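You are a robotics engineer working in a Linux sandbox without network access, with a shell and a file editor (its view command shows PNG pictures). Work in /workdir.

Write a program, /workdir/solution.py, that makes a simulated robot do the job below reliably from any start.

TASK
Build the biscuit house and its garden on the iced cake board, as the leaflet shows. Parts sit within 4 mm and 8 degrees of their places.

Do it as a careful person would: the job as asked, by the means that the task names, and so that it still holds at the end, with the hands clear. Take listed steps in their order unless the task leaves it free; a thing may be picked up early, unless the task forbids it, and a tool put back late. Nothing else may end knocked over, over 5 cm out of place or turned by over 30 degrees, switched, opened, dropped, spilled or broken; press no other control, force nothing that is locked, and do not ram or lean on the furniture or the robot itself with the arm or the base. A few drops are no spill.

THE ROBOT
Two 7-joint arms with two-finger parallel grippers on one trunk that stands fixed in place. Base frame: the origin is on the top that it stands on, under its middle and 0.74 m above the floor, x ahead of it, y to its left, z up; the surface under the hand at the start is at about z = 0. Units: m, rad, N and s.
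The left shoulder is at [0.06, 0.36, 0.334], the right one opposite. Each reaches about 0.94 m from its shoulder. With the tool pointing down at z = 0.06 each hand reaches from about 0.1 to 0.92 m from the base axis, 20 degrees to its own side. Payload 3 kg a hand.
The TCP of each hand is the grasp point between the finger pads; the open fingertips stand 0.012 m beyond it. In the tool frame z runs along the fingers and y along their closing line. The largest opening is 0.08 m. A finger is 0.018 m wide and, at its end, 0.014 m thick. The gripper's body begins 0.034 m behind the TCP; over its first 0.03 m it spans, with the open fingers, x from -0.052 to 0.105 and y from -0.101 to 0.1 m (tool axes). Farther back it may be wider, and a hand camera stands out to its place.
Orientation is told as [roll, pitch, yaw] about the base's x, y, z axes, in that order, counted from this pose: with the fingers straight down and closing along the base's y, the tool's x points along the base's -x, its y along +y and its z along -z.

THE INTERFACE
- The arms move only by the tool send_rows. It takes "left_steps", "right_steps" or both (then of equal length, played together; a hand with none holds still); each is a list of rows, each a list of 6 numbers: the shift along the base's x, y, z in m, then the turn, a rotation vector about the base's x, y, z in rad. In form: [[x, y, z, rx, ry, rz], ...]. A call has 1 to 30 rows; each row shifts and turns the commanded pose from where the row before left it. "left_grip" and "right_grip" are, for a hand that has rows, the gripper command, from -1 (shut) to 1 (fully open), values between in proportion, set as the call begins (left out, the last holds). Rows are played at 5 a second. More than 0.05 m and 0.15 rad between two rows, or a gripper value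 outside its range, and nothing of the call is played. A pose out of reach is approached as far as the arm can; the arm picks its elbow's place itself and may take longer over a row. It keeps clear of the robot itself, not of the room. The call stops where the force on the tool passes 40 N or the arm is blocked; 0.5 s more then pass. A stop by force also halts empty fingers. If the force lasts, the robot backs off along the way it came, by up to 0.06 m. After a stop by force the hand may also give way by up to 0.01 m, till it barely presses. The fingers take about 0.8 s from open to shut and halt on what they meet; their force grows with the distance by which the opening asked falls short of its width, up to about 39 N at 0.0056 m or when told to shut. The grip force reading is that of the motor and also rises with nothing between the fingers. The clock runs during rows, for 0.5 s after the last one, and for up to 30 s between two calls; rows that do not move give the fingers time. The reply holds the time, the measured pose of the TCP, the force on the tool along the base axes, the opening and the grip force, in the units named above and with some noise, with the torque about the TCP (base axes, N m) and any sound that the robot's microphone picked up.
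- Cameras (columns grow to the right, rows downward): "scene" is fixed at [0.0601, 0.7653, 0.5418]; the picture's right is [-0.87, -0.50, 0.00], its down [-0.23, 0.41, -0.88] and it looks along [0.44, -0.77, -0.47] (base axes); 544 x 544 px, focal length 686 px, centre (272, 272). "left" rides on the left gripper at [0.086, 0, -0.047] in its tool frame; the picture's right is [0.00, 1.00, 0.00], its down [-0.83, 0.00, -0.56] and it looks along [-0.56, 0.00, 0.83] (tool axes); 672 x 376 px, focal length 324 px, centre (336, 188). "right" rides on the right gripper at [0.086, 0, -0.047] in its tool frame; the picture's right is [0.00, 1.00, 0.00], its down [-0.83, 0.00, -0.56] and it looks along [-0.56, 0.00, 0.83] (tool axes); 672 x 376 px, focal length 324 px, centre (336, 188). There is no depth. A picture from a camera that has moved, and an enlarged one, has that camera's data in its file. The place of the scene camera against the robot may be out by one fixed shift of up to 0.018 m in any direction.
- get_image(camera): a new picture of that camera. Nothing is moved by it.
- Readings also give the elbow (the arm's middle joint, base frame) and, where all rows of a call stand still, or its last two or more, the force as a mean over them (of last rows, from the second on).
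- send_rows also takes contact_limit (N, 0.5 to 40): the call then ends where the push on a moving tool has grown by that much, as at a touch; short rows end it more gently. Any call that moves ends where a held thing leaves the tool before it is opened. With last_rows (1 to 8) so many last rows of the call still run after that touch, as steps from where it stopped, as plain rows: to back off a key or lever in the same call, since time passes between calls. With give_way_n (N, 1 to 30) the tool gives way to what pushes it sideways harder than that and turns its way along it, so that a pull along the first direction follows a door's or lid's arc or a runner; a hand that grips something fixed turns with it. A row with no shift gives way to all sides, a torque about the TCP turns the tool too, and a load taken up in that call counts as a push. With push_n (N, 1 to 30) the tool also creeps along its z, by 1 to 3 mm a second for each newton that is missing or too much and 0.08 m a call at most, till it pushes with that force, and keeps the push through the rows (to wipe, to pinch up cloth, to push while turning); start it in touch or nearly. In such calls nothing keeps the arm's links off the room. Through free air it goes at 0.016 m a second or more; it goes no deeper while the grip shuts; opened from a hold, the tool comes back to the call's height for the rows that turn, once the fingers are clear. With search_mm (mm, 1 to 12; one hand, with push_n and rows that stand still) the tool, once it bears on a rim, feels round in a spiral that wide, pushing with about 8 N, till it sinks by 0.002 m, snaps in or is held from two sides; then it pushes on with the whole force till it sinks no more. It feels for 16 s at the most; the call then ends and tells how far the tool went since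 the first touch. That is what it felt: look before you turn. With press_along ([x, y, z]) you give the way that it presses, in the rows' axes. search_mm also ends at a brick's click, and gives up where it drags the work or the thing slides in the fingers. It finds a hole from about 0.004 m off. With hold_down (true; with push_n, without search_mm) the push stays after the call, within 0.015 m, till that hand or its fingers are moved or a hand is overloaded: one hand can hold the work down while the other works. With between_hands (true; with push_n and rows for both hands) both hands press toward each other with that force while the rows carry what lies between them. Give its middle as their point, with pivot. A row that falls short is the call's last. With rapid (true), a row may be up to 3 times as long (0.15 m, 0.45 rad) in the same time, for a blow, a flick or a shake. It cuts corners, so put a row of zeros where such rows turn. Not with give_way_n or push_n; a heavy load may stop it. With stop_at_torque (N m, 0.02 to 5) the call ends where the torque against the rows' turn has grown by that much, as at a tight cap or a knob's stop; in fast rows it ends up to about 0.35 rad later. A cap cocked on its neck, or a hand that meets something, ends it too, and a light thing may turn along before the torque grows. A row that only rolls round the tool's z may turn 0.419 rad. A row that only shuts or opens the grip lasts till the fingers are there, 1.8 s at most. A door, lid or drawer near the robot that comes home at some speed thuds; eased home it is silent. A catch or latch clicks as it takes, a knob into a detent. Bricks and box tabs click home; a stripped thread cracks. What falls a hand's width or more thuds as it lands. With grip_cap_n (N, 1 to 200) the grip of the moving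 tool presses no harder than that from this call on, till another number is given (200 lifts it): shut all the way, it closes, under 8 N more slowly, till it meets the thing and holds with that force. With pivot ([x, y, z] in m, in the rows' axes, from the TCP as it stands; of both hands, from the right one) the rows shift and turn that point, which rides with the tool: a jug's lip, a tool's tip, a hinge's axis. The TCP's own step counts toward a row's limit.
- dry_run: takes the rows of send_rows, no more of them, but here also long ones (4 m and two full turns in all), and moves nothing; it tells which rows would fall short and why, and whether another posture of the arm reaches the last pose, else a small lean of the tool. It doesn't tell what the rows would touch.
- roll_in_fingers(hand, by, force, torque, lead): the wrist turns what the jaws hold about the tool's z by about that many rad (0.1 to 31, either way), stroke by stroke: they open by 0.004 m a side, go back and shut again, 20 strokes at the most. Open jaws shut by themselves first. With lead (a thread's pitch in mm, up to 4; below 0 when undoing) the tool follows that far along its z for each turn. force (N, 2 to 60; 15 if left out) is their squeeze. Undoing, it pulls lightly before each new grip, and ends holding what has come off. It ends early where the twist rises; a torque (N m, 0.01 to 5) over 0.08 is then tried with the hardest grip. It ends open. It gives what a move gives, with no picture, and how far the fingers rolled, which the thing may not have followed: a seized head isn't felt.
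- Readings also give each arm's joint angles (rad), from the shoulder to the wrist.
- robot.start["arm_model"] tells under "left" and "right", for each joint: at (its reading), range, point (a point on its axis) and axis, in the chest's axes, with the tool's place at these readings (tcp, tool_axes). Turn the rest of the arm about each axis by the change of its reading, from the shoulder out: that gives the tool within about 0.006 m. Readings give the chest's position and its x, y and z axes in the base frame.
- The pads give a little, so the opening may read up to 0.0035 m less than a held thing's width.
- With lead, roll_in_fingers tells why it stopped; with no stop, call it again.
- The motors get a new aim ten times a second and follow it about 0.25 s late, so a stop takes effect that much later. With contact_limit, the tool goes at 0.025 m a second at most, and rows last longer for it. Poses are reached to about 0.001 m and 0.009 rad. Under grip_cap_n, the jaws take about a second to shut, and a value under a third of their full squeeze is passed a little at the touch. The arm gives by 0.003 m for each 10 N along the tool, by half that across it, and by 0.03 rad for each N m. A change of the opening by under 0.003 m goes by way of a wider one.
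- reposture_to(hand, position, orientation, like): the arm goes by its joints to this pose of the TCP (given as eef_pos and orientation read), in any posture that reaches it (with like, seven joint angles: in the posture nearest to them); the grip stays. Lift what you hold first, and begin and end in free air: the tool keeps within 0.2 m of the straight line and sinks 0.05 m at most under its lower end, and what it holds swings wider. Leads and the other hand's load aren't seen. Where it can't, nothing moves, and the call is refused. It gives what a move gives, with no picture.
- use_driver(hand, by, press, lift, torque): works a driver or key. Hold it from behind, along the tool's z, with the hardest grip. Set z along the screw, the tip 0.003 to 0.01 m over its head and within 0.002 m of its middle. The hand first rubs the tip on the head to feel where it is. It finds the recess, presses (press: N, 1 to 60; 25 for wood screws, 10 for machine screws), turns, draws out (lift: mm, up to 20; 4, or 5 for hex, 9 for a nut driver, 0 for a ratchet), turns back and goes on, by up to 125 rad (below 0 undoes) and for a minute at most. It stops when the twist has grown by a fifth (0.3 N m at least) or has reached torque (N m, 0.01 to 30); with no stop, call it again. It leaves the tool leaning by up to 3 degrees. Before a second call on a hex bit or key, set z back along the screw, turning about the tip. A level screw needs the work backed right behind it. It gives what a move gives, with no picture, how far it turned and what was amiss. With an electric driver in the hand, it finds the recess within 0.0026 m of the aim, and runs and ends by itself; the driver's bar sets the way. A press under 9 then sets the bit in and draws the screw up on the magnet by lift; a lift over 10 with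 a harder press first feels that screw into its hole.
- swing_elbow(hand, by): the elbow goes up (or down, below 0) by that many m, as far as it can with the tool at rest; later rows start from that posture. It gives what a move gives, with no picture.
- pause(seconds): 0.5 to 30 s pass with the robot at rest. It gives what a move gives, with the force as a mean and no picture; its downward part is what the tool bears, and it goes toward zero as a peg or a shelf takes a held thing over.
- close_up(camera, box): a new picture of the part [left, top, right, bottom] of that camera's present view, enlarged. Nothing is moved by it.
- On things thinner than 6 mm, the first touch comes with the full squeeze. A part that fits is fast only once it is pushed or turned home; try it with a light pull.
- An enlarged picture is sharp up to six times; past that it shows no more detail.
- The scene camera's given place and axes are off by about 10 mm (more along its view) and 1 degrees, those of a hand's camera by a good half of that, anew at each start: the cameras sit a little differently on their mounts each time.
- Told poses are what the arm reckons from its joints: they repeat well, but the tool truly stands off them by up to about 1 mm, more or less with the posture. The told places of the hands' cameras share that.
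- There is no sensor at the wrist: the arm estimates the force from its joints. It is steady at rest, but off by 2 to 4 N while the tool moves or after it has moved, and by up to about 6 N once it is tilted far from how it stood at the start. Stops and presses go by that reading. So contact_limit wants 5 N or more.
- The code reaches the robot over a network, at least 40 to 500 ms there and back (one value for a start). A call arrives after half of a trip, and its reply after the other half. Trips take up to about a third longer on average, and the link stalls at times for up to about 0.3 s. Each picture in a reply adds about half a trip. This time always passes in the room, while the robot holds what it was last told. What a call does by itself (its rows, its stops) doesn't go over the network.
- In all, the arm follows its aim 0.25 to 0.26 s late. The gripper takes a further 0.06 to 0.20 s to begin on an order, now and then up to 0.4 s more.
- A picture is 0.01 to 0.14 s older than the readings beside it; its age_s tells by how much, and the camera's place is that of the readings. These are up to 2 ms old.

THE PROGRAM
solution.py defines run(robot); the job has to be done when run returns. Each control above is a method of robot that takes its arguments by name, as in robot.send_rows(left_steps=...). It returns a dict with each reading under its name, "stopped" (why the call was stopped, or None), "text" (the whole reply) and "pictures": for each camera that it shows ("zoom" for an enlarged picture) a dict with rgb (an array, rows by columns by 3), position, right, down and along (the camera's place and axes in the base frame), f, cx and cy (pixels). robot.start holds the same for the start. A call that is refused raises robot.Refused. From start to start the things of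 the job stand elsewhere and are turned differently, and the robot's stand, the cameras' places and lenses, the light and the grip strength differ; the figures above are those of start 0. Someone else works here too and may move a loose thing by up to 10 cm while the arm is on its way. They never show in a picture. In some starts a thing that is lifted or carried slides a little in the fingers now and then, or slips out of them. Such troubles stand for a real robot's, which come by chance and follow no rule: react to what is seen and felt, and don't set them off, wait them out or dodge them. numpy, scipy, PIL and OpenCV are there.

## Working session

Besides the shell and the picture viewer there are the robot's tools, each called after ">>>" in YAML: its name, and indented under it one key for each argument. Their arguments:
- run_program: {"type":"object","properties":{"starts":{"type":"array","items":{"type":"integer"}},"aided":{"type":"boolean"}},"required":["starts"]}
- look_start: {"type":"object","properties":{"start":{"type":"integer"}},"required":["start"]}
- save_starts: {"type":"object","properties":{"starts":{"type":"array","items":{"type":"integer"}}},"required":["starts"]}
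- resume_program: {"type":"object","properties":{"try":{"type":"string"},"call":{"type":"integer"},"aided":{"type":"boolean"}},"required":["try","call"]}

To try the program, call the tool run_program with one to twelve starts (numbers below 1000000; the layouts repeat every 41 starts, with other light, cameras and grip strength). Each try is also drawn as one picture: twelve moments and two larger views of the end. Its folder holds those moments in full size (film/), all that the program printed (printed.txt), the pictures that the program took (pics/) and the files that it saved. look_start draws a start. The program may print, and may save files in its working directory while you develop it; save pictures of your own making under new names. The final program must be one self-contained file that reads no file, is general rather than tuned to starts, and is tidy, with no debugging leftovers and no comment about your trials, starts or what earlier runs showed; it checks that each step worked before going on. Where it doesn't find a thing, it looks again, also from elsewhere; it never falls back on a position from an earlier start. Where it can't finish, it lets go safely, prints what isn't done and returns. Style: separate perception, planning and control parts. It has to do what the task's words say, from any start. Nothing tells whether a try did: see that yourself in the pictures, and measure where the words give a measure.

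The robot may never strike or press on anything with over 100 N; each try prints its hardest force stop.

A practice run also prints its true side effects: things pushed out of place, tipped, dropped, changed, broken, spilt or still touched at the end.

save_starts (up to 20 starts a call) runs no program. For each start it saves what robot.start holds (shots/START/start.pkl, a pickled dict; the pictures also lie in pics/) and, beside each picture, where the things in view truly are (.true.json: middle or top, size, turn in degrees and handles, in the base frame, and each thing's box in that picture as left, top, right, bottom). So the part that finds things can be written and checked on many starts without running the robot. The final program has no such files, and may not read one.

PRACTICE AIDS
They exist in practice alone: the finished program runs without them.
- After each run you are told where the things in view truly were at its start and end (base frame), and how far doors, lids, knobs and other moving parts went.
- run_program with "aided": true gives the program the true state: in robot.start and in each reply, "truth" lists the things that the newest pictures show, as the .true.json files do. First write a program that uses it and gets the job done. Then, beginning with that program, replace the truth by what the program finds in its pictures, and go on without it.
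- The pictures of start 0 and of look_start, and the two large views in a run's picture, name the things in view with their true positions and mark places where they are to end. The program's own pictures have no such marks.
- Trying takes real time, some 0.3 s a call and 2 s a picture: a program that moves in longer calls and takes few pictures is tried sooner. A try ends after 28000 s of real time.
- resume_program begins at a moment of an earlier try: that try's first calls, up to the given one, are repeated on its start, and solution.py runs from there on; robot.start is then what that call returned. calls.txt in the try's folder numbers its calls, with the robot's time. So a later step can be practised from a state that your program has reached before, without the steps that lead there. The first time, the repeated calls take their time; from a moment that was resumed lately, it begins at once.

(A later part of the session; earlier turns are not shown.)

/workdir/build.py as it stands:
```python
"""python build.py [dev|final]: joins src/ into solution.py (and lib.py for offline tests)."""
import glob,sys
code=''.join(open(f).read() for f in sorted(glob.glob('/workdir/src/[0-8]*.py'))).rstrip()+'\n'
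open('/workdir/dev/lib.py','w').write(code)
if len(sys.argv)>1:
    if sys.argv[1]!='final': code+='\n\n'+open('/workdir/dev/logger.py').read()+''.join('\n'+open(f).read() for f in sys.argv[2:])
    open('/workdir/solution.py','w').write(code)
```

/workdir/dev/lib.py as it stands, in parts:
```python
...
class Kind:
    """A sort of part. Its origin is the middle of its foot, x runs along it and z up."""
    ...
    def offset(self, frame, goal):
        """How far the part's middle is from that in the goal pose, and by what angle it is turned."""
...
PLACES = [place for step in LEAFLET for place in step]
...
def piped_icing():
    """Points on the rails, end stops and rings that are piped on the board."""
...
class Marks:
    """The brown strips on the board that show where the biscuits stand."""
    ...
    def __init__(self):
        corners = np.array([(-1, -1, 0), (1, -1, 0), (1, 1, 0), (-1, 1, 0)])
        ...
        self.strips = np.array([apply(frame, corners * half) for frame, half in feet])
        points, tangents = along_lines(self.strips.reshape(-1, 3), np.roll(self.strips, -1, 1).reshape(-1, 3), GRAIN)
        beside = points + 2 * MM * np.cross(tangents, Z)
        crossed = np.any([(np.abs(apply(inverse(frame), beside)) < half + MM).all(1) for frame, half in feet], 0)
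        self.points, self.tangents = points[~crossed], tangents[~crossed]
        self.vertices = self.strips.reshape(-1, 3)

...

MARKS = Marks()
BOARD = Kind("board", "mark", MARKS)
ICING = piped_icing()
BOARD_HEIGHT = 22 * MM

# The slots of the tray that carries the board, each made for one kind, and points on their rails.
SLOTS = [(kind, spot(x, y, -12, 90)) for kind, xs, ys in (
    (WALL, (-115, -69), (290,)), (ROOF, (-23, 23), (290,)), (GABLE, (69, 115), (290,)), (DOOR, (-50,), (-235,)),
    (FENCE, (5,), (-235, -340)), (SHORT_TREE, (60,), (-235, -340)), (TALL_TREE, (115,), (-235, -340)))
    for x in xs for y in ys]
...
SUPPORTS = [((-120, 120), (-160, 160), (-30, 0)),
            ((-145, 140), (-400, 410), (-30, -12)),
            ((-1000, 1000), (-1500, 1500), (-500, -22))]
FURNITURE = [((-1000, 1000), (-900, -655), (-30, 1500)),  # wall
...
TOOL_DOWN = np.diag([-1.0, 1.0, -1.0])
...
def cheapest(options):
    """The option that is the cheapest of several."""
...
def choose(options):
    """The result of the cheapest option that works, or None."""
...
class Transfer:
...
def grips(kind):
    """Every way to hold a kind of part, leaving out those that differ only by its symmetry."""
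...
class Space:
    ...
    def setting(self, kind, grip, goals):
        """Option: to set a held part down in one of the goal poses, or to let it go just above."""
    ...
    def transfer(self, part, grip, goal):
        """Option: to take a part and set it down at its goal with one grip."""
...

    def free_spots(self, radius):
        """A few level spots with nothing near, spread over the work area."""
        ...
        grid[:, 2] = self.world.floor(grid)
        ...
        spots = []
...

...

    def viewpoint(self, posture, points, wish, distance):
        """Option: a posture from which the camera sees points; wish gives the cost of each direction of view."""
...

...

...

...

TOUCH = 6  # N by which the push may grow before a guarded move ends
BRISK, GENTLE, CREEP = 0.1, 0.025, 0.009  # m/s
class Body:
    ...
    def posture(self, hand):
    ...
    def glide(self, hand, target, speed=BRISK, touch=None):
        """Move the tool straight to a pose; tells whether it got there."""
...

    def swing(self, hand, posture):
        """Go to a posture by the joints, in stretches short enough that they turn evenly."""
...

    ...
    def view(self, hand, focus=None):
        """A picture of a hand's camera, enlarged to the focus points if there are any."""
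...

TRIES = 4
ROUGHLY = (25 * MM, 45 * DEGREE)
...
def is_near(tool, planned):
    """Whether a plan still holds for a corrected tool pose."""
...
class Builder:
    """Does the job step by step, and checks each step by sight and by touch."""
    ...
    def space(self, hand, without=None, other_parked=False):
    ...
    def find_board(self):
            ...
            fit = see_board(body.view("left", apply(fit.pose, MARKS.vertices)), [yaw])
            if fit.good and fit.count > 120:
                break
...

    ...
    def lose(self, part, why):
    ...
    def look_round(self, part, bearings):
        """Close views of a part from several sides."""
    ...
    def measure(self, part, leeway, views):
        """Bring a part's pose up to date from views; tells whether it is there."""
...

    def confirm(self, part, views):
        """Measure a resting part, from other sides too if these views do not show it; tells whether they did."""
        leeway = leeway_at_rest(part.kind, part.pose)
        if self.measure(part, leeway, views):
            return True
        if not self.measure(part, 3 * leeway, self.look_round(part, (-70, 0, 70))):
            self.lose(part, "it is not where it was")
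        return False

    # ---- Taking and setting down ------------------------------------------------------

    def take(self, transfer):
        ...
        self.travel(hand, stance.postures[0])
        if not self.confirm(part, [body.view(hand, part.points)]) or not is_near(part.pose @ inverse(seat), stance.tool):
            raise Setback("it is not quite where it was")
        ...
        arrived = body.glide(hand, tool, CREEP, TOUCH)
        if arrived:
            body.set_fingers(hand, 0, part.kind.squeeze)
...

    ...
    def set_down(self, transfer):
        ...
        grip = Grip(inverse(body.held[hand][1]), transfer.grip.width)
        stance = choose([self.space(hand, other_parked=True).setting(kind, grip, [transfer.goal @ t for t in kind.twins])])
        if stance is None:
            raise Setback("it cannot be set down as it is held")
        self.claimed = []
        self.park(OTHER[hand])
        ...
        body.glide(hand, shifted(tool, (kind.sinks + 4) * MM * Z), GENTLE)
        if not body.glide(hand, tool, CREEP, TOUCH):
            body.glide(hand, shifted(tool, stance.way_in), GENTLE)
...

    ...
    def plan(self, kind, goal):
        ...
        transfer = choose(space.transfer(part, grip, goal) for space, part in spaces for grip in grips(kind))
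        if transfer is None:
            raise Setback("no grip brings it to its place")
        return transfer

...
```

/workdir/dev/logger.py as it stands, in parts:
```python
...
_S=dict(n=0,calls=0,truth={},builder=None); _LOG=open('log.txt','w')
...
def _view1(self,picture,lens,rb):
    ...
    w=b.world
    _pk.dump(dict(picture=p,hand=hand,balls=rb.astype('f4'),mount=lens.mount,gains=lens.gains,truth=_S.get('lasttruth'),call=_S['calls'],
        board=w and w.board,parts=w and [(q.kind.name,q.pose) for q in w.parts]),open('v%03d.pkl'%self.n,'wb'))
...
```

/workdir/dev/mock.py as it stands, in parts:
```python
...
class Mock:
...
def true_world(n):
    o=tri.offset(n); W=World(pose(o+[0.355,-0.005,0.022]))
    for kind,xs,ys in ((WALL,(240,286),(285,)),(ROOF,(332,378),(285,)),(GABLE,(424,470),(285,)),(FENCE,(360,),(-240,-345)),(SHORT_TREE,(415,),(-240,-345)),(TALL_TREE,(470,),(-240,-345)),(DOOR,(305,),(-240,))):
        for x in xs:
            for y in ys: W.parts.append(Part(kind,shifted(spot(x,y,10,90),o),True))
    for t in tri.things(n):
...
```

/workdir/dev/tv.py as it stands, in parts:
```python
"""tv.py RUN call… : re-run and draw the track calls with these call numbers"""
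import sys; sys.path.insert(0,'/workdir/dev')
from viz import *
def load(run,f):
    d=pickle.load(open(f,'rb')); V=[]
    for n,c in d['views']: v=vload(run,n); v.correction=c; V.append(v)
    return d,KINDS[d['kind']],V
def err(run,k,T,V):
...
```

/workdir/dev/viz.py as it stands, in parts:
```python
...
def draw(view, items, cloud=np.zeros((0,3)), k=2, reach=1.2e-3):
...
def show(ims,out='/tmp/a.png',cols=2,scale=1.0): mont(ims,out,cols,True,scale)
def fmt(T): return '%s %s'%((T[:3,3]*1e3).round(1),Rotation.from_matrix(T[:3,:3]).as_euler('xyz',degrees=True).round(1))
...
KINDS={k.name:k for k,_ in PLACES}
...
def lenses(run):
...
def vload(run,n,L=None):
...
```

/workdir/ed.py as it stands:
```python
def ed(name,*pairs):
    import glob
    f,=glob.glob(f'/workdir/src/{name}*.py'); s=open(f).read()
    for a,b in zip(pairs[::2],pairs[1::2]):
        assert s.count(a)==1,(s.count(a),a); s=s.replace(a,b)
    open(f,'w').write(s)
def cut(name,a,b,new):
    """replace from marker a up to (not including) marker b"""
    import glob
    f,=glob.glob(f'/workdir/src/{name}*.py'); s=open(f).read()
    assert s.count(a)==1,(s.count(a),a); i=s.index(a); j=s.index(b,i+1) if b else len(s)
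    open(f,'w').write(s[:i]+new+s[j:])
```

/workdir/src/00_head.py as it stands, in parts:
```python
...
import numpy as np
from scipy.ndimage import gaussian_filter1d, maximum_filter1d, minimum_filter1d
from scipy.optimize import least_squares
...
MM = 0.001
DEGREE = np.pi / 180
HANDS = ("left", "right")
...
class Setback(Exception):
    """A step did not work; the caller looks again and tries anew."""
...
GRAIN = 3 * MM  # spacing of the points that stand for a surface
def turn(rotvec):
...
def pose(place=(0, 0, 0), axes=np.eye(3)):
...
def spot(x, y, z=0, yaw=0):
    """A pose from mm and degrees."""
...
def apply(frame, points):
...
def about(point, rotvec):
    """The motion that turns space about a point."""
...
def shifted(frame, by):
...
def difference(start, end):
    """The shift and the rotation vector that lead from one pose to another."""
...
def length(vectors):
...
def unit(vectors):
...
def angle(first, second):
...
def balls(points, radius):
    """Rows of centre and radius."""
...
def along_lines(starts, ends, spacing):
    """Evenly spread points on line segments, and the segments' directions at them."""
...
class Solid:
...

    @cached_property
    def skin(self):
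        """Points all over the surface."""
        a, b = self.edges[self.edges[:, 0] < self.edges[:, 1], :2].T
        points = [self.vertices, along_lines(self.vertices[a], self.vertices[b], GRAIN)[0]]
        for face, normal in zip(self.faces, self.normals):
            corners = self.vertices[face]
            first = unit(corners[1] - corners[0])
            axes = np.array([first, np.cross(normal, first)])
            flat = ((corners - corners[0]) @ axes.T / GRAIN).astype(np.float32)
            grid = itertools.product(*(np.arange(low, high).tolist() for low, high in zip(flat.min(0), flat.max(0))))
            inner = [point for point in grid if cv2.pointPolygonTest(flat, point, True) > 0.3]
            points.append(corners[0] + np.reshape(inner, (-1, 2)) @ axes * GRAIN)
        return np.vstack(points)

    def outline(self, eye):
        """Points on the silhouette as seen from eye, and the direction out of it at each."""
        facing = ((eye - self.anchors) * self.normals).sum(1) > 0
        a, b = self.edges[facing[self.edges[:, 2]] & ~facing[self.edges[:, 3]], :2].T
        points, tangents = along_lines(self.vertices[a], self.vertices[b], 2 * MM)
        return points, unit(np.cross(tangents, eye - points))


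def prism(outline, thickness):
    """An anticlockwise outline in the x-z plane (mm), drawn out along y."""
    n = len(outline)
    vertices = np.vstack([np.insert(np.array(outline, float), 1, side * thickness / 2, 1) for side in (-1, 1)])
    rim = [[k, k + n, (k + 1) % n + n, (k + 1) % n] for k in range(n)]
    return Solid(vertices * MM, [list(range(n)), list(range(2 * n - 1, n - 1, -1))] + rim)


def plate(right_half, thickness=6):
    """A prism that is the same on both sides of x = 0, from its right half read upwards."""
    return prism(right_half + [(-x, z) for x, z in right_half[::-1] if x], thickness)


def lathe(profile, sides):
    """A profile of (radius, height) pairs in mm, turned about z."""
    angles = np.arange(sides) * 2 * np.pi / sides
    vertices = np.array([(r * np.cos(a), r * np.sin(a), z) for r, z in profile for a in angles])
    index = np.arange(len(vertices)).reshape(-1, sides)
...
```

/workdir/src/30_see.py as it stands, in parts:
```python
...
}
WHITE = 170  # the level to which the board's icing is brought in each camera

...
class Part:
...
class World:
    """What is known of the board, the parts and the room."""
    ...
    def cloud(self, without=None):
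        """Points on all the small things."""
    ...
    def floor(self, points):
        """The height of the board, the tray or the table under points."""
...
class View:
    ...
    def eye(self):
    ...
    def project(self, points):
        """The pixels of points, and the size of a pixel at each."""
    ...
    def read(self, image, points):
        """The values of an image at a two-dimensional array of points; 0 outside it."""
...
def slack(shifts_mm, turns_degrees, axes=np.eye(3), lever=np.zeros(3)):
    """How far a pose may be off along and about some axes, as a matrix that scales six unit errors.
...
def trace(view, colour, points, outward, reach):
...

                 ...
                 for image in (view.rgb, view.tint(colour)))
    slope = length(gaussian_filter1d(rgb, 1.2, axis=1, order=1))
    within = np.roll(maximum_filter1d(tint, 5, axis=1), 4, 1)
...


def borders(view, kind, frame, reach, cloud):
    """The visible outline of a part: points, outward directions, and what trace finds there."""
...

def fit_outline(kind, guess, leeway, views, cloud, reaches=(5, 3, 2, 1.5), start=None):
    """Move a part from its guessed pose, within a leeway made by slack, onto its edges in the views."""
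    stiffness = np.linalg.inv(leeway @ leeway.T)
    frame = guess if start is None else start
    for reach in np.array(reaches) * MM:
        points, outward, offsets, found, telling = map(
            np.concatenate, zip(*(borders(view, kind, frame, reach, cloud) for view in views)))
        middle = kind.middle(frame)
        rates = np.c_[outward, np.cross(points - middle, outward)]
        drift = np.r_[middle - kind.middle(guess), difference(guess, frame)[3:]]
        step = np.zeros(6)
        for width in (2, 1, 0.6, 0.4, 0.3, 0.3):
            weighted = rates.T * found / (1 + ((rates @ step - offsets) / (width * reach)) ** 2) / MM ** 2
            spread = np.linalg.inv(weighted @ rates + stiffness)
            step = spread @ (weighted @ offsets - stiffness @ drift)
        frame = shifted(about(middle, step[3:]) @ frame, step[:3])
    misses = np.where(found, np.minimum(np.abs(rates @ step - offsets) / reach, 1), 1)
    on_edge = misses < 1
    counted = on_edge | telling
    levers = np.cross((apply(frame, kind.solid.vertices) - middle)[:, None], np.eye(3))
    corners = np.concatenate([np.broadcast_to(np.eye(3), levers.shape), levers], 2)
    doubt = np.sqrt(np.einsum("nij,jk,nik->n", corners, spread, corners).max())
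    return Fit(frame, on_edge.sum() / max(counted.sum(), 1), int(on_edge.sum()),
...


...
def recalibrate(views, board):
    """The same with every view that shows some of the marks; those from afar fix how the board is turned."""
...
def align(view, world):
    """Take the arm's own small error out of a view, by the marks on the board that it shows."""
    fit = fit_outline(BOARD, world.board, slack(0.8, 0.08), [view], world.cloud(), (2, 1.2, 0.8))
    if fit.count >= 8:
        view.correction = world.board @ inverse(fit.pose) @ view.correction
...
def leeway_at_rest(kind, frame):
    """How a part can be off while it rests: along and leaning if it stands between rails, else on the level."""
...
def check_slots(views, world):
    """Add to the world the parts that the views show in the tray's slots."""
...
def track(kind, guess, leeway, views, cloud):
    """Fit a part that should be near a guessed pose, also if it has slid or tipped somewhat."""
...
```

```bash
cd /workdir && cat > /tmp/e.py <<'E'
from ed import *
cut('00','''        facing = ((eye - self.anchors)''','def prism(','''        facing = ((eye - self.anchors) * self.normals).sum(1) > 0
        starts, ends = self.vertices[self.edges[facing[self.edges[:, 2]] & ~facing[self.edges[:, 3]], :2].T]
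        shortening = length(np.cross(unit(ends - starts), unit(eye - starts)))
        points, tangents = along_lines(starts, ends, 1.5 * MM / (shortening + 0.01))
        outward = unit(np.cross(tangents, eye - points))
        axes = np.linalg.svd((self.middle - eye)[None])[2]

        def seen(places):
            local = (places - eye) @ axes.T
            return np.clip(local[:, 1:] / local[:, :1], -4, 4)

        low, span = seen(self.vertices).min(0), np.ptp(seen(self.vertices), axis=0)
        corners, beside = (np.int32(10.5 + 280 * (seen(p) - low) / span) for p in (self.vertices, points + MM * outward))
        shadow = np.zeros((301, 301), np.uint8)
        for face in itertools.compress(self.faces, facing):
            cv2.fillPoly(shadow, [corners[face]], 1)
        clear = shadow[tuple(beside.clip(0, 300).T[::-1])] == 0
        return points[clear], outward[clear]


''')
ed('10','''        self.points, self.tangents = points[~crossed], tangents[~crossed]
''','''        plain = ~crossed & (cKDTree(ICING).query(points)[0] > 5 * MM)
        self.points, self.tangents = points[plain], tangents[plain]
''','''MARKS = Marks()
BOARD = Kind("board", "mark", MARKS)
ICING = piped_icing()
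BOARD_HEIGHT = 22 * MM''','''ICING = piped_icing()
MARKS = Marks()
BOARD = Kind("board", "mark", MARKS)
BOARD_HEIGHT = 22.6 * MM''','spot(x, y, -12, 90)','spot(x, y, -12.6, 90)','(-30, -12))','(-30, -12.6))','(-500, -22))','(-500, -22.6))',
'np.roll(self.strips, -1, 1).reshape(-1, 3), GRAIN)','np.roll(self.strips, -1, 1).reshape(-1, 3), 2 * MM)')
cut('30','def fit_outline(','    on_edge = misses < 1','''def fit_outline(kind, guess, leeway, views, cloud, reaches=(5, 3, 2, 1.5), start=None):
    """Move a part from its guessed pose, within a leeway made by slack, onto its edges in the views.

    Each view may be shifted a little against the others, and may show the part a little swollen or shrunk.
    """
    wobble = np.array([0.6, 0.6, 0.6, 0.3] if len(views) > 1 else [0.1, 0.1, 0.1, 0.3]) * MM
    stiffness = block_diag(np.linalg.inv(leeway @ leeway.T), np.diag(np.tile(wobble, len(views)) ** -2))
    frame = guess if start is None else start
    for reach in np.array(reaches) * MM:
        traced = [borders(view, kind, frame, reach + 0.5 * MM, cloud) for view in views]
        points, outward, offsets, found, telling = map(np.concatenate, zip(*traced))
        middle = kind.middle(frame)
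        rates = np.c_[outward, np.cross(points - middle, outward), block_diag(*(balls(one[1], 1) for one in traced))]
        drift = np.r_[middle - kind.middle(guess), difference(guess, frame)[3:], np.zeros(4 * len(views))]
        step = np.zeros(len(drift))
        for width in (2, 1, 0.6, 0.4, 0.3, 0.3):
            weighted = rates.T * found / (1 + ((rates @ step - offsets) / (width * reach)) ** 2) / MM ** 2
            spread = np.linalg.inv(weighted @ rates + stiffness)
            step = spread @ (weighted @ offsets - stiffness @ drift)
        frame = shifted(about(middle, step[3:6]) @ frame, step[:3])
    misses = np.where(found, np.minimum(np.abs(rates @ step - offsets) / reach, 1), 1)
''')
ed('30','corners, spread, corners','corners, spread[:6, :6], corners',
'''    if fit.count >= 8:''','''    if fit.support > 0.8 and fit.count >= 25:''')
ed('00','from scipy.ndimage','from scipy.linalg import block_diag\nfrom scipy.ndimage')
ed('60','fit.count > 120','fit.count > 100')
s=open('/workdir/dev/logger.py').read()
s=s.replace("call=_S['calls'],","call=_S['calls'],q=b.body.posture(hand),")
open('/workdir/dev/logger.py','w').write(s)
s=open('/workdir/dev/tv.py').read()
s=s.replace("v.correction=c;","v.correction=c if 'A' in os.environ else np.eye(4);").replace("import sys;","import sys,os;")
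open('/workdir/dev/tv.py','w').write(s)
E
python - < /tmp/e.py; python build.py; cat > /tmp/r.py <<'E'
import sys; sys.path.insert(0,'/workdir/dev')
from tv import *
run='010_start0'
L=lenses(run); V=[vload(run,n,L) for n in range(2,23)]; B=recalibrate(V,V[-1].d['board']); print(fmt(B),[fmt(l.mount) for l in L.values()])
W=World(B); check_slots(V,W)
for p in W.parts: print(p.kind.name,fmt(p.pose))
for f in sorted(glob.glob(f'/workdir/runs/{run}/t[0-9]*.pkl')):
    d,k,V=load(run,f); out=[]
    for v in V: v.lens=L[v.d['hand']]
    g=shifted(d['guess'],.0007*Z)
    r=track(k,g,d['leeway'],V,d['cloud'].astype(float))
    W.parts=[Part(KINDS[a],T) for a,T in V[0].d['parts']]
    for v in V: align(v,W)
    r2=track(k,g,d['leeway'],V,d['cloud'].astype(float))
    print(k.name,[v.n for v in V],err(run,k,r.pose,V),'| aligned',err(run,k,r2.pose,V),'sup %.2f d %.1f'%(r.support,r.doubt*1e3),*[((apply(v.correction,B[:3,3])-B[:3,3])*1e3).round(1) for v in V])
E
python /tmp/r.py | sed 's/  */ /g'
```

```text
[355.1 -4.9 22.4] [ 0. 0. -0.] ['[ 5.1 2.6 -0.3] [ 0.6 -0.4 -0.3]', '[ 1.4 -0.7 0.1] [-0.5 -0.1 -0.1]']
wall [240. 285.5 9.6] [ 0. -0. 90.]
wall [286.2 285.1 9.5] [-0.2 0.3 90. ]
roof [332.2 285.2 9.5] [-0.1 0.1 90. ]
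roof [378.3 285.1 9.4] [-0.2 -0. 90. ]
gable [424.3 285.2 9.3] [-0. 0.1 89.9]
gable [470.6 285.1 9.3] [-0.3 0.1 89.9]
door [ 304.5 -240. 9.6] [ 0.4 0. 90.5]
fence [ 359.7 -240.1 9.5] [-0.2 0.1 90.1]
fence [ 360. -345.1 9.7] [-0.9 0.4 90.1]
short tree half [ 415. -240.4 9.6] [-0.9 0.4 90.6]
short tree half [ 415.2 -345.3 9.7] [-1.5 0. 90.8]
tall tree half [ 469.8 -240.5 9.6] [-1. -0.1 89.4]
tall tree half [ 469.7 -345.7 9.4] [-0.7 -0.3 90. ]
wall [23] [-1.9 0. -0.1] yaw +0.0 tilt 1.0/0 | aligned [-1.9 0. -0.1] yaw +0.0 tilt 1.0/0 sup 1.00 d 1.2 [0. 0. 0.]
wall [24, 25] [ 0.6 0.2 -0.5] yaw -0.3 tilt 0.6/0 | aligned [ 0.1 0.1 -0.4] yaw -0.4 tilt 0.6/0 sup 0.99 d 1.0 [-0.5 -0.1 0.1] [ 1.7 -0.3 -0.1]
wall [26, 27] [ 0.7 -0.7 -1.5] yaw -0.3 tilt 0.6/1 | aligned [ 0.1 -0.8 -1.4] yaw -0.3 tilt 0.6/1 sup 0.99 d 1.1 [-0.7 -0.1 0.1] [ 1.5 -0.3 -0.2]
wall [28, 29] [-0. 0.5 -0.6] yaw -0.6 tilt 0.1/0 | aligned [-0.3 0.1 -0.6] yaw -0.6 tilt 0.1/0 sup 0.99 d 0.9 [-0.7 -0.3 0.1] [ 1.5 -0.5 -0.2]
wall [30] [-1.8 -0. 0. ] yaw +0.0 tilt 0.6/0 | aligned [-1.8 -0. 0. ] yaw +0.0 tilt 0.6/0 sup 1.00 d 1.1 [0. 0. 0.]
wall [31, 32] [ 0.7 0.5 -1.2] yaw -0.1 tilt 1.5/0 | aligned [ 0.3 0.3 -1.2] yaw -0.3 tilt 1.3/0 sup 0.97 d 1.1 [-0.5 -0.1 0. ] [ 1.7 -0.2 -0.3]
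wall [33, 34] [ 0.5 0.1 -0.4] yaw -0.5 tilt 1.2/0 | aligned [-0.1 -0.1 -0.5] yaw -0.6 tilt 1.2/0 sup 0.98 d 1.1 [-0.4 -0. -0. ] [ 1.7 -0.5 -0.3]
wall [35, 36] [ 0.6 0.6 -0.2] yaw +0.3 tilt 0.5/0 | aligned [ 0.2 0.4 -0.1] yaw +0.3 tilt 0.5/0 sup 0.98 d 1.0 [-0.4 -0. 0.1] [ 1.6 -0.3 -0.3]
gable [37] [ 0. 0.3 -0.7] yaw +0.0 tilt 0.3/0 | aligned [ 0. 0.3 -0.7] yaw +0.0 tilt 0.3/0 sup 1.00 d 1.0 [0. 0. 0.]
gable [38, 39] [ 0. 1.2 -0.2] yaw -0.2 tilt 0.2/0 | aligned [-0. 1. -0.1] yaw -0.1 tilt 0.3/0 sup 0.98 d 1.1 [0. 0. 0.] [-0.4 -0.5 0.1]
gable [40, 41] [-0.2 0.4 0.6] yaw +0.2 tilt 0.3/1 | aligned [-0.4 0.4 0.6] yaw +0.2 tilt 0.2/1 sup 0.94 d 1.3 [0. 0. 0.] [-0.5 -0.3 -0. ]
gable [42, 43] [ 0.1 0.4 -0.3] yaw -0.3 tilt 0.3/1 | aligned [-0.1 2.6 -2.6] yaw -0.4 tilt 0.1/1 sup 0.94 d 1.6 [-0.4 -0.5 0.3] [ 1.1 -0.2 -0.9]
gable [44, 45] [-0.7 1. -0.2] yaw -0.2 tilt 0.4/0 | aligned [-0.5 0.7 -0.5] yaw -0.2 tilt 0.4/0 sup 0.98 d 0.9 [-0.4 -0.2 0.1] [ 1. -0.1 -0.9]
gable [46] [ 0.4 0.8 -0.7] yaw -0.0 tilt 0.4/0 | aligned [ 0.4 0.8 -0.7] yaw -0.0 tilt 0.4/0 sup 1.00 d 1.0 [0. 0. 0.]
gable [47, 48] [-0.1 -0.5 0.5] yaw +0.3 tilt 0.4/0 | aligned [-0.2 -0.5 0.5] yaw +0.4 tilt 0.4/0 sup 0.99 d 1.0 [0. 0. 0.] [-0.4 -0.1 -0.1]
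gable [49, 50] [ 0.6 -0.9 1.4] yaw +0.6 tilt 0.4/1 | aligned [ 0.6 0. -0.1] yaw +0.4 tilt 0.4/1 sup 0.99 d 1.3 [-0.3 -0.4 0.1] [ 1.1 -0. -0.8]
gable [51, 52] [-0.1 0.3 -0.3] yaw +0.3 tilt 0.2/0 | aligned [-0.2 0.2 -0.2] yaw +0.3 tilt 0.2/0 sup 0.96 d 0.9 [-0.2 -0.4 0.1] [0. 0. 0.]
door [53] [ 1. -0.3 0.8] yaw +0.0 tilt 3.5/0 | aligned [ 1. -0.3 0.8] yaw +0.0 tilt 3.5/0 sup 1.00 d 0.8 [0. 0. 0.]
door [54] [ 2.1 -0.1 0.9] yaw +0.6 tilt 7.4/0 | aligned [ 2.1 -0.1 0.9] yaw +0.6 tilt 7.4/0 sup 0.98 d 0.9 [0. 0. 0.]
door [55, 56] [ 0.4 0.1 -0. ] yaw -0.3 tilt 7.1/9 | aligned [ 0.4 0.1 -0. ] yaw -0.3 tilt 7.1/9 sup 0.91 d 1.4 [0. 0. 0.] [0. 0. 0.]
```

```bash
cd /workdir && cat > /tmp/v.py <<'E'
import sys; sys.path.insert(0,'/workdir/dev')
from tv import *
run='010_start0'; ims=[]
for f in ('t165_door','t183_door'):
    d,k,V=load(run,f'/workdir/runs/{run}/{f}.pkl'); c=d['cloud'].astype(float)
    r=track(k,d['guess'],d['leeway'],V,c)
    for v in V:
        for T in ([r.pose,spot(305,-240,10,90)] if len(V)==1 else [r.pose]):
            im=draw(v,[(k,T)],c,k=3); u=v.project(k.middle(T))[0]*3
            x=int(np.clip(u[0]-400,0,im.shape[1]-800)); y=int(np.clip(u[1]-330,0,im.shape[0]-660)); ims.append(im[y:y+660,x:x+800])
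show(ims,cols=2,scale=.85)
E
python /tmp/v.py
```

```text
(no output)
```

View /tmp/a.png

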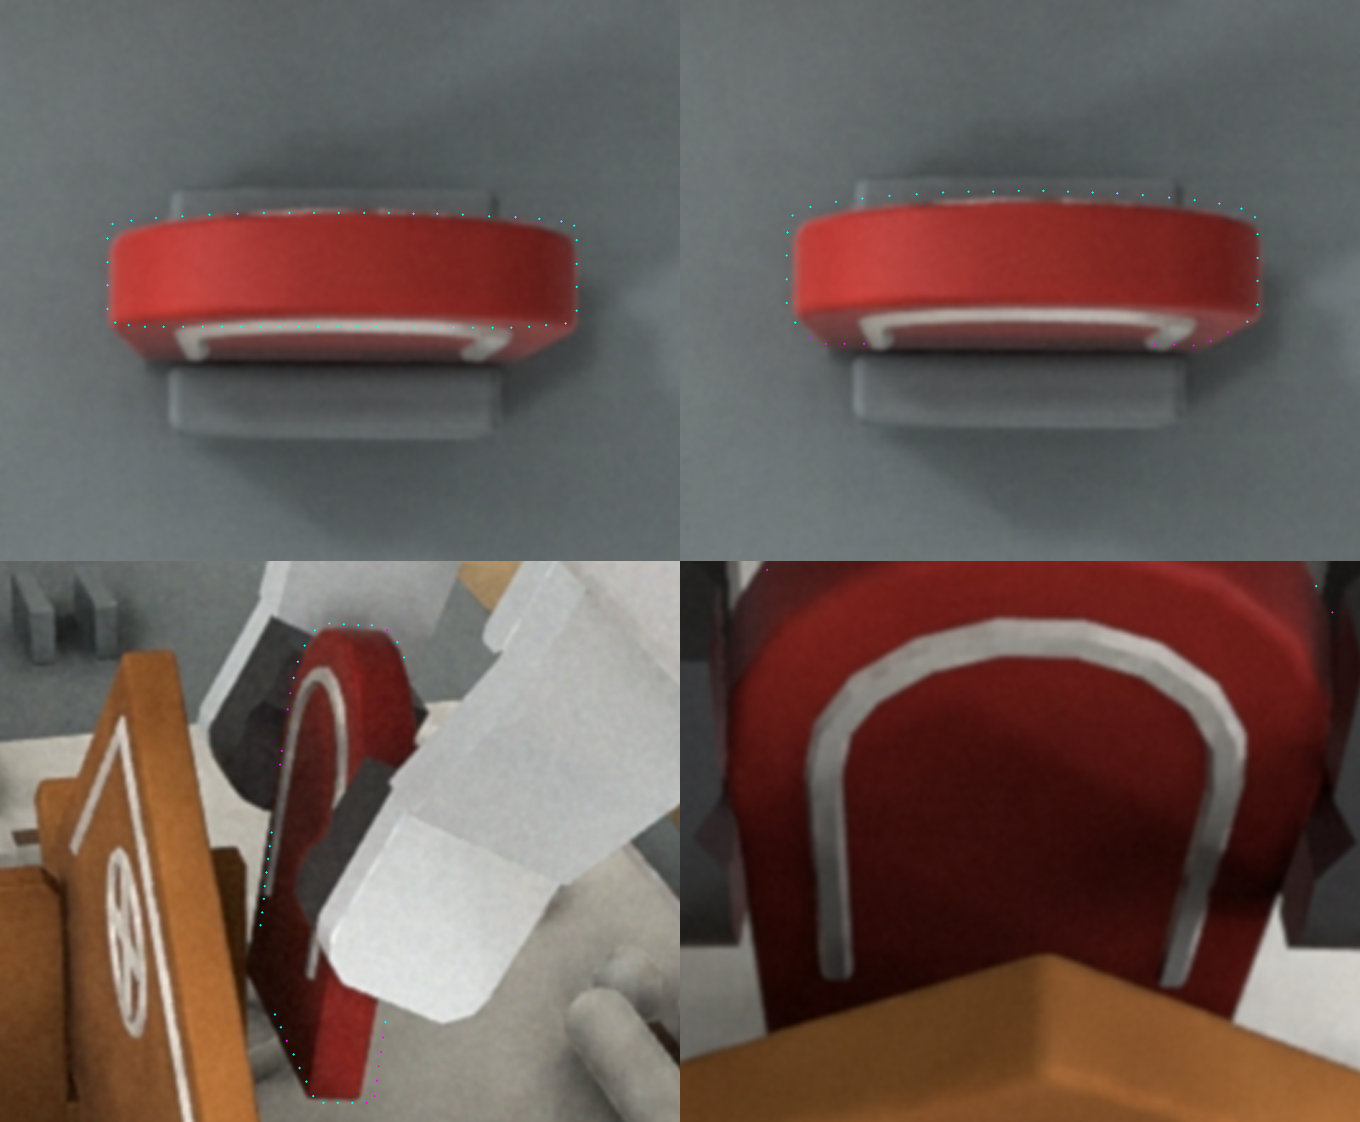

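```bash
cd /workdir && cat > /tmp/e.py <<'E'
from ed import *
ed('30','''    slope = length(''','''    tint = grey_closing(tint, (1, 1 + 2 * int(PIPING / np.median(scale))))
    slope = length(''','''WHITE = 170''','''PIPING = 2 * MM  # the width of the white lines on the biscuits
WHITE = 170''')
ed('00','gaussian_filter1d, ','gaussian_filter1d, grey_closing, ')
ed('50','TOUCH = 6 ','TOUCH = 7 ','''    def swing(self''','''    def feel(self, hand, target):
        """Creep to a pose, and go on after a touch only as long as that gains ground; tells whether it got there."""
        while True:
            before = length(difference(self.tool(hand), target)[:3])
            if self.glide(hand, target, CREEP, TOUCH):
                return True
            if length(difference(self.tool(hand), target)[:3]) > before - 2 * MM:
                return False

    def swing(self''')
cut('60','''        if not self.confirm(part, [body.view(hand, part.points)]) or''','''        if arrived:''','''        fit = track(part.kind, part.pose, slack((2, 2, 0.7), 0.5), [body.view(hand, part.points)], self.world.cloud(part))
        tool = shifted(stance.tool, part.kind.middle(fit.pose) - part.middle)
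        if not fit.good or not is_near(tool, stance.tool):
            self.confirm(part, [])
            raise Setback("it is not quite where it was")
        body.glide(hand, shifted(tool, 0.6 * stance.way_in), GENTLE)
        arrived = body.feel(hand, tool)
''')
ed('60','if not body.glide(hand, tool, CREEP, TOUCH):','if not body.feel(hand, tool):')
cut('60','    def confirm(','    # ---- Taking','''    def confirm(self, part, views):
        """Measure a resting part, from several other sides if these views do not show it."""
        leeway = leeway_at_rest(part.kind, part.pose)
        if views and self.measure(part, leeway, views):
            return
        if not self.measure(part, 3 * leeway, self.look_round(part, (-70, 0, 70))):
            self.lose(part, "it is not where it was")

''')
ed('60','''        stance = choose([self.space(hand, other_parked=True).setting(kind, grip, [transfer.goal @ t for t in kind.twins])])
        if stance is None:
            raise Setback("it cannot be set down as it is held")
''','''        space = self.space(hand, other_parked=True)
        stance = choose([space.setting(kind, grip, [transfer.goal @ twin for twin in kind.twins])])
        if stance is None:
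            aside = choose([space.aside(kind, grip)])
            transfer.goal = transfer.goal if aside is None else aside
            raise Setback("it cannot be set down there as it is held")
''','''        if transfer is None:
            raise Setback("no grip''','''        transfer = transfer or choose(space.regrip(part, grip) for space, part in spaces for grip in grips(kind))
        if transfer is None:
            raise Setback("no grip''','TRIES = 4','TRIES = 6')
cut('40','    def free_spots(','    def viewpoint(','''    @cached_property
    def free_spots(self):
        """A few level spots with nothing near, spread over the work area."""
        grid = apply(self.world.board, np.insert(np.mgrid[-0.24:0.14:0.01, -0.4:0.4:0.01].reshape(2, -1).T, 2, 0, 1))
        grid[:, 2] = self.world.floor(grid)
        level = np.all([self.world.floor(grid + 0.022 * way) == grid[:, 2] for way in (X + Y, X - Y, Y - X, -X - Y)], 0)
        grid = grid[level & (self.tree.query(grid)[0] > 0.04)]
        spots = []
        for point in sorted(grid, key=lambda point: length(point - self.world.board[:3, 3])):
            if all(length(point - other) > 0.09 for other in spots):
                spots.append(point)
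        return spots[:8]

    def aside(self, kind, grip, most_tilt=np.pi):
        """Option: a pose in which to put a held part aside, in an empty slot or as nearly upright as can be."""
        def in_slot(goal):
            if self.tree.query(apply(goal, 25 * MM * Z))[0] > 12 * MM:
                return goal if (yield from self.setting(kind, grip, [goal @ twin for twin in kind.twins])) else None

        def on_spot(place, yaw, pitch):
            axes = turn(Z * yaw * DEGREE) @ turn(Y * pitch * DEGREE) @ TOOL_DOWN @ grip.tool[:3, :3].T
            goal = pose(place - axes @ kind.solid.middle * (1, 1, 0) - (kind.skin @ axes[2]).min() * Z, axes)
            return goal if (yield from self.setting(kind, grip, [goal])) else None

        def leaning(pitch):
            tilt = angle(turn(Y * pitch * DEGREE) @ TOOL_DOWN @ grip.tool[2, :3], Z)
            if tilt < most_tilt:
                yield 6 * tilt
                return (yield from cheapest(on_spot(place, yaw, pitch)
                                            for place in self.free_spots for yaw in range(0, 360, 45)))

        if kind.is_plate:
            return cheapest(in_slot(self.world.board @ frame) for other, frame in SLOTS if other is kind)
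        return cheapest(map(leaning, range(-60, 61, 15)))

    def regrip(self, part, grip):
        """Option: to take a part and put it aside, more upright if it is tipped, where it can be taken anew."""
        yield grip.cost + 2 * angle(grip.tool[:3, 2], -Z)
        taking = yield from self.taking(part, grip)
        if taking:
            goal = yield from self.aside(part.kind, grip, max(angle(part.pose[:3, 2], Z) - 50 * DEGREE, 5 * DEGREE))
            return None if goal is None else Transfer(self.arm.hand, part, grip, taking, goal)

''')
E
python - < /tmp/e.py; python build.py dev
sed -i 's/,o),True))/,o)))/; s/0.355,-0.005,0.022/0.355,-0.005,0.0226/' dev/mock.py
cat > dev/plans.py <<'E'
import sys,time; sys.path.insert(0,'/workdir/dev')
from mock import *
verbose='-v' in sys.argv
for n in [int(a) for a in sys.argv[1:] if a[0]!='-']:
    m=Mock(n); b=Builder(m); W=b.world=true_world(n); print('start',n,tri.offset(n))
    done=[]
    for kind,goal in PLACES:
        goal=W.board@goal; t=time.time()
        parts=[p for p in W.parts if p.kind is kind and p not in done]
        if not parts: W.parts.append(Part(kind,goal)); done.append(W.parts[-1]); continue
        sp={(h,p):b.space(h,p,True) for h in HANDS for p in parts}
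        plan=choose(s.transfer(p,g,goal) for (h,p),s in sp.items() for g in grips(kind)); direct=plan is not None
        plan=plan or choose(s.regrip(p,g) for (h,p),s in sp.items() for g in grips(kind))
        if plan:
            e=lambda T:Rotation.from_matrix(T[:3,:3]@TOOL_DOWN).as_euler('xyz',degrees=True).round()
            st=choose([sp[plan.hand,plan.part].setting(kind,plan.grip,[plan.goal@t for t in kind.twins])])
            if verbose or not direct or not st or time.time()-t>6: print('%-16s %5s %.1fs'%(kind.name,plan.hand,time.time()-t),plan.part.pose[:2,3].round(2),(plan.grip.tool[:3,3]*1e3).round(),'take',e(plan.taking.tool),'set',st and e(st.tool),'' if direct else 'ASIDE %s tilt %.0f'%(plan.goal[:3,3].round(3),angle(plan.goal[:3,2],Z)/DEGREE))
        else: print(kind.name,'NO PLAN %.1fs'%(time.time()-t),fmt(parts[0].pose))
        p=plan.part if plan else parts[0]; p.pose=goal; done.append(p)
E
timeout 500 python dev/plans.py 5 7 11 16 37 | sed 's/  */ /g'
```

```text
start 5 [-0.05 -0.1 0. ]
door NO PLAN 3.1s [ 255. -340. 10.] [ 0. 0. 90.]
roof left 2.0s [0.33 0.19] [ 1. 0. 61.] take [ 0. 15. -90.] set [ 0. 15. -90.] ASIDE [0.328 0.185 0.01 ] tilt 0
chimney NO PLAN 3.6s [ 94. -238. 0.] [ 0. 0. -80.]
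start 7 [0. 0. 0.]
yellow gumdrop NO PLAN 7.5s [ 559.4 -238.7 3.5] [ 96. 0. -82.]
start 11 [ 0. -0.2 0. ]
orange gumdrop NO PLAN 6.4s [ 194.5 -342.7 5.9] [ 122. 0. -146.]
start 16 [ 0. -0.1 0. ]
chimney NO PLAN 1.4s [ 517.6 -401.2 2.9] [ 17. -0. -125.]
start 37 [0. 0. 0.]
purple gumdrop right 8.1s [ 0.18 -0.23] [-6. 0. 4.] take [ 0. 45. 93.] set [ 0. -15. 90.] ASIDE [0.175 0.177 0.014] tilt 120
```

>>> run_program:
  starts: [0,1,2]
  aided: true

```text
start 0: the program ran to its end; ended at 379 s after 193 calls; force stops 0; side effects: house gable0 is still touched; picture: runs/011_start0/film.png
truly, at the start (base frame, m): biscuit wall middle [0.24, 0.285, 0.039], turned -90.0 degrees; biscuit roof middle [0.332, 0.285, 0.045], turned -90.0 degrees; biscuit gable middle [0.424, 0.285, 0.06], turned -90.0 degrees; biscuit fence middle [0.36, -0.24, 0.027], turned -90.0 degrees; short tree half middle [0.415, -0.24, 0.034], turned -90.0 degrees; tall tree half middle [0.47, -0.24, 0.048], turned -90.0 degrees; biscuit wall middle [0.286, 0.285, 0.039], turned -90.0 degrees; biscuit roof middle [0.378, 0.285, 0.045], turned -90.0 degrees; biscuit gable middle [0.47, 0.285, 0.06], turned -90.0 degrees; biscuit fence middle [0.36, -0.345, 0.027], turned -90.0 degrees; short tree half middle [0.415, -0.345, 0.034], turned -90.0 degrees; tall tree half middle [0.47, -0.345, 0.048], turned -90.0 degrees; biscuit door middle [0.305, -0.24, 0.032], turned -90.0 degrees; purple gumdrop middle [0.507, -0.389, 0.01], turned 66.0 degrees; orange gumdrop middle [0.496, -0.431, 0.01], turned -63.0 degrees; biscuit house leaflet middle [0.622, 0.198, 0.133], turned -93.0 degrees
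truly, at the end (base frame, m): biscuit wall middle [0.39, 0.023, 0.052], turned -180.0 degrees; biscuit roof middle [0.332, 0.285, 0.045], turned -90.0 degrees; biscuit gable middle [0.433, 0.055, 0.176], turned 90.0 degrees; biscuit fence middle [0.36, -0.24, 0.027], turned -90.0 degrees; short tree half middle [0.415, -0.24, 0.034], turned -90.0 degrees; tall tree half middle [0.47, -0.24, 0.048], turned -90.0 degrees; biscuit wall middle [0.39, 0.104, 0.051], turned -180.0 degrees; biscuit roof middle [0.378, 0.285, 0.045], turned -90.0 degrees; biscuit gable middle [0.47, 0.285, 0.06], turned -90.0 degrees; biscuit fence middle [0.36, -0.345, 0.027], turned -90.0 degrees; short tree half middle [0.415, -0.345, 0.034], turned -90.0 degrees; tall tree half middle [0.47, -0.345, 0.048], turned -90.0 degrees; biscuit door middle [0.305, -0.24, 0.032], turned -90.0 degrees; biscuit chimney middle [0.17, -0.22, 0.021], turned -153.0 degrees; yellow gumdrop middle [0.194, -0.137, 0.01], turned -126.0 degrees; purple gumdrop middle [0.507, -0.389, 0.01], turned 66.0 degrees
gable: it met something on the way down
gable: it met something on the way down
gable: it met something on the way down
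gable: it met something on the way down
gable: it met something on the way down
gable: it met something on the way down
Traceback (most recent call last):
  File "solution.py", line 1749, in run
    try: _run0(robot)
         ~~~~~^^^^^^^
  File "solution.py", line 1685, in run
    Builder(robot).build()
    ~~~~~~~~~~~~~~~~~~~~^^
  File "solution.py", line 1679, in build
    self.fill(kind, self.world.board @ frame)
    ~~~~~~~~~^^^^^^^^^^^^^^^^^^^^^^^^^^^^^^^^
  File "solution.py", line 1741, in g
    try: return f(self,*a,**k)
                ~^^^^^^^^^^^^^
  File "solution.py", line 1674, in fill
    raise Setback(f"the {kind.name} could not be brought to its place")
<run_path>.Setback: the gable could not be brought to its place

calls 193 views 62 clock 379.2 cpu 34

start 1: the program ran to its end; ended at 511 s after 267 calls; force stops 0; side effects: house chimney is still touched; picture: runs/011_start1/film.png
truly, at the start (base frame, m): biscuit wall middle [0.24, 0.285, 0.039], turned -90.0 degrees; biscuit roof middle [0.332, 0.285, 0.045], turned -90.0 degrees; biscuit gable middle [0.424, 0.285, 0.06], turned -90.0 degrees; biscuit fence middle [0.36, -0.24, 0.027], turned -90.0 degrees; short tree half middle [0.415, -0.24, 0.034], turned -90.0 degrees; tall tree half middle [0.47, -0.24, 0.048], turned -90.0 degrees; biscuit wall middle [0.286, 0.285, 0.039], turned -90.0 degrees; biscuit roof middle [0.378, 0.285, 0.045], turned -90.0 degrees; biscuit gable middle [0.47, 0.285, 0.06], turned -90.0 degrees; biscuit fence middle [0.36, -0.345, 0.027], turned -90.0 degrees; short tree half middle [0.415, -0.345, 0.034], turned -90.0 degrees; tall tree half middle [0.47, -0.345, 0.048], turned -90.0 degrees; biscuit door middle [0.305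, -0.24, 0.032], turned -90.0 degrees; biscuit chimney middle [0.278, -0.443, 0.021], turned -91.0 degrees; yellow gumdrop middle [0.181, -0.377, 0.01], turned 38.0 degrees; purple gumdrop middle [0.168, -0.126, 0.01], turned 170.0 degrees
truly, at the end (base frame, m): biscuit roof middle [0.391, 0.024, 0.102], turned 0.0 degrees; biscuit gable middle [0.435, 0.055, 0.073], turned 90.0 degrees; biscuit fence middle [0.36, -0.24, 0.027], turned -90.0 degrees; short tree half middle [0.415, -0.24, 0.034], turned -90.0 degrees; tall tree half middle [0.47, -0.24, 0.048], turned -90.0 degrees; biscuit wall middle [0.39, 0.095, 0.052], turned -180.0 degrees; biscuit roof middle [0.391, 0.085, 0.102], turned -180.0 degrees; biscuit gable middle [0.346, 0.054, 0.073], turned -90.0 degrees; biscuit fence middle [0.36, -0.345, 0.027], turned -90.0 degrees; short tree half middle [0.415, -0.345, 0.034], turned -90.0 degrees; tall tree half middle [0.47, -0.345, 0.048], turned -90.0 degrees; biscuit door middle [0.326, 0.054, 0.045], turned 90.0 degrees; biscuit chimney middle [0.304, -0.397, 0.123], turned -91.0 degrees; yellow gumdrop middle [0.181, -0.377, 0.01], turned 38.0 degrees; purple gumdrop middle [0.168, -0.126, 0.01], turned 170.0 degrees; orange gumdrop middle [0.511, -0.391, 0.01], turned -61.0 degrees
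chimney: reposture_to was refused: it found no way there; nothing moved
chimney: reposture_to was refused: it found no way there; nothing moved
chimney: reposture_to was refused: it found no way there; nothing moved
chimney: reposture_to was refused: it found no way there; nothing moved
chimney: reposture_to was refused: it found no way there; nothing moved
chimney: reposture_to was refused: it found no way there; nothing moved
Traceback (most recent call last):
  File "solution.py", line 1749, in run
    try: _run0(robot)
         ~~~~~^^^^^^^
  File "solution.py", line 1685, in run
    Builder(robot).build()
    ~~~~~~~~~~~~~~~~~~~~^^
  File "solution.py", line 1679, in build
    self.fill(kind, self.world.board @ frame)
    ~~~~~~~~~^^^^^^^^^^^^^^^^^^^^^^^^^^^^^^^^
  File "solution.py", line 1741, in g
    try: return f(self,*a,**k)
                ~^^^^^^^^^^^^^
  File "solution.py", line 1674, in fill
    raise Setback(f"the {kind.name} could not be brought to its place")
<run_path>.Setback: the chimney could not be brought to its place

calls 267 views 75 clock 510.4 cpu 42

start 2: the program ran to its end; ended at 371 s after 190 calls; force stops 0; side effects: house gable0 is still touched; picture: runs/011_start2/film.png
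truly, at the start (base frame, m): biscuit wall middle [0.24, 0.285, 0.039], turned -90.0 degrees; biscuit roof middle [0.332, 0.285, 0.045], turned -90.0 degrees; biscuit gable middle [0.424, 0.285, 0.06], turned -90.0 degrees; biscuit fence middle [0.36, -0.24, 0.027], turned -90.0 degrees; short tree half middle [0.415, -0.24, 0.034], turned -90.0 degrees; tall tree half middle [0.47, -0.24, 0.048], turned -90.0 degrees; biscuit wall middle [0.286, 0.285, 0.039], turned -90.0 degrees; biscuit roof middle [0.378, 0.285, 0.045], turned -90.0 degrees; biscuit gable middle [0.47, 0.285, 0.06], turned -90.0 degrees; biscuit fence middle [0.36, -0.345, 0.027], turned -90.0 degrees; short tree half middle [0.415, -0.345, 0.034], turned -90.0 degrees; tall tree half middle [0.47, -0.345, 0.048], turned -90.0 degrees; biscuit door middle [0.305, -0.24, 0.032], turned -90.0 degrees; biscuit chimney middle [0.327, -0.369, 0.031], turned 86.0 degrees; yellow gumdrop middle [0.472, -0.435, 0.01], turned -117.0 degrees; purple gumdrop middle [0.541, -0.224, 0.01], turned 117.0 degrees
truly, at the end (base frame, m): biscuit wall middle [0.391, 0.015, 0.052], turned 180.0 degrees; biscuit roof middle [0.332, 0.285, 0.045], turned -90.0 degrees; biscuit gable middle [0.436, 0.052, 0.178], turned 90.0 degrees; biscuit fence middle [0.36, -0.24, 0.027], turned -90.0 degrees; short tree half middle [0.415, -0.24, 0.034], turned -90.0 degrees; tall tree half middle [0.47, -0.24, 0.048], turned -90.0 degrees; biscuit wall middle [0.391, 0.095, 0.052], turned 180.0 degrees; biscuit roof middle [0.378, 0.285, 0.045], turned -90.0 degrees; biscuit gable middle [0.47, 0.285, 0.06], turned -90.0 degrees; biscuit fence middle [0.36, -0.345, 0.027], turned -90.0 degrees; short tree half middle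 [0.415, -0.345, 0.034], turned -90.0 degrees; tall tree half middle [0.47, -0.345, 0.048], turned -90.0 degrees; biscuit door middle [0.305, -0.24, 0.032], turned -90.0 degrees; biscuit chimney middle [0.327, -0.369, 0.031], turned 87.0 degrees; yellow gumdrop middle [0.472, -0.435, 0.01], turned -117.0 degrees; purple gumdrop middle [0.541, -0.224, 0.01], turned 117.0 degrees
gable: it met something on the way down
gable: it met something on the way down
gable: it met something on the way down
gable: it met something on the way down
gable: it met something on the way down
gable: it met something on the way down
Traceback (most recent call last):
  File "solution.py", line 1749, in run
    try: _run0(robot)
         ~~~~~^^^^^^^
  File "solution.py", line 1685, in run
    Builder(robot).build()
    ~~~~~~~~~~~~~~~~~~~~^^
  File "solution.py", line 1679, in build
    self.fill(kind, self.world.board @ frame)
    ~~~~~~~~~^^^^^^^^^^^^^^^^^^^^^^^^^^^^^^^^
  File "solution.py", line 1741, in g
    try: return f(self,*a,**k)
                ~^^^^^^^^^^^^^
  File "solution.py", line 1674, in fill
    raise Setback(f"the {kind.name} could not be brought to its place")
<run_path>.Setback: the gable could not be brought to its place

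calls 190 views 62 clock 371.1 cpu 34
```

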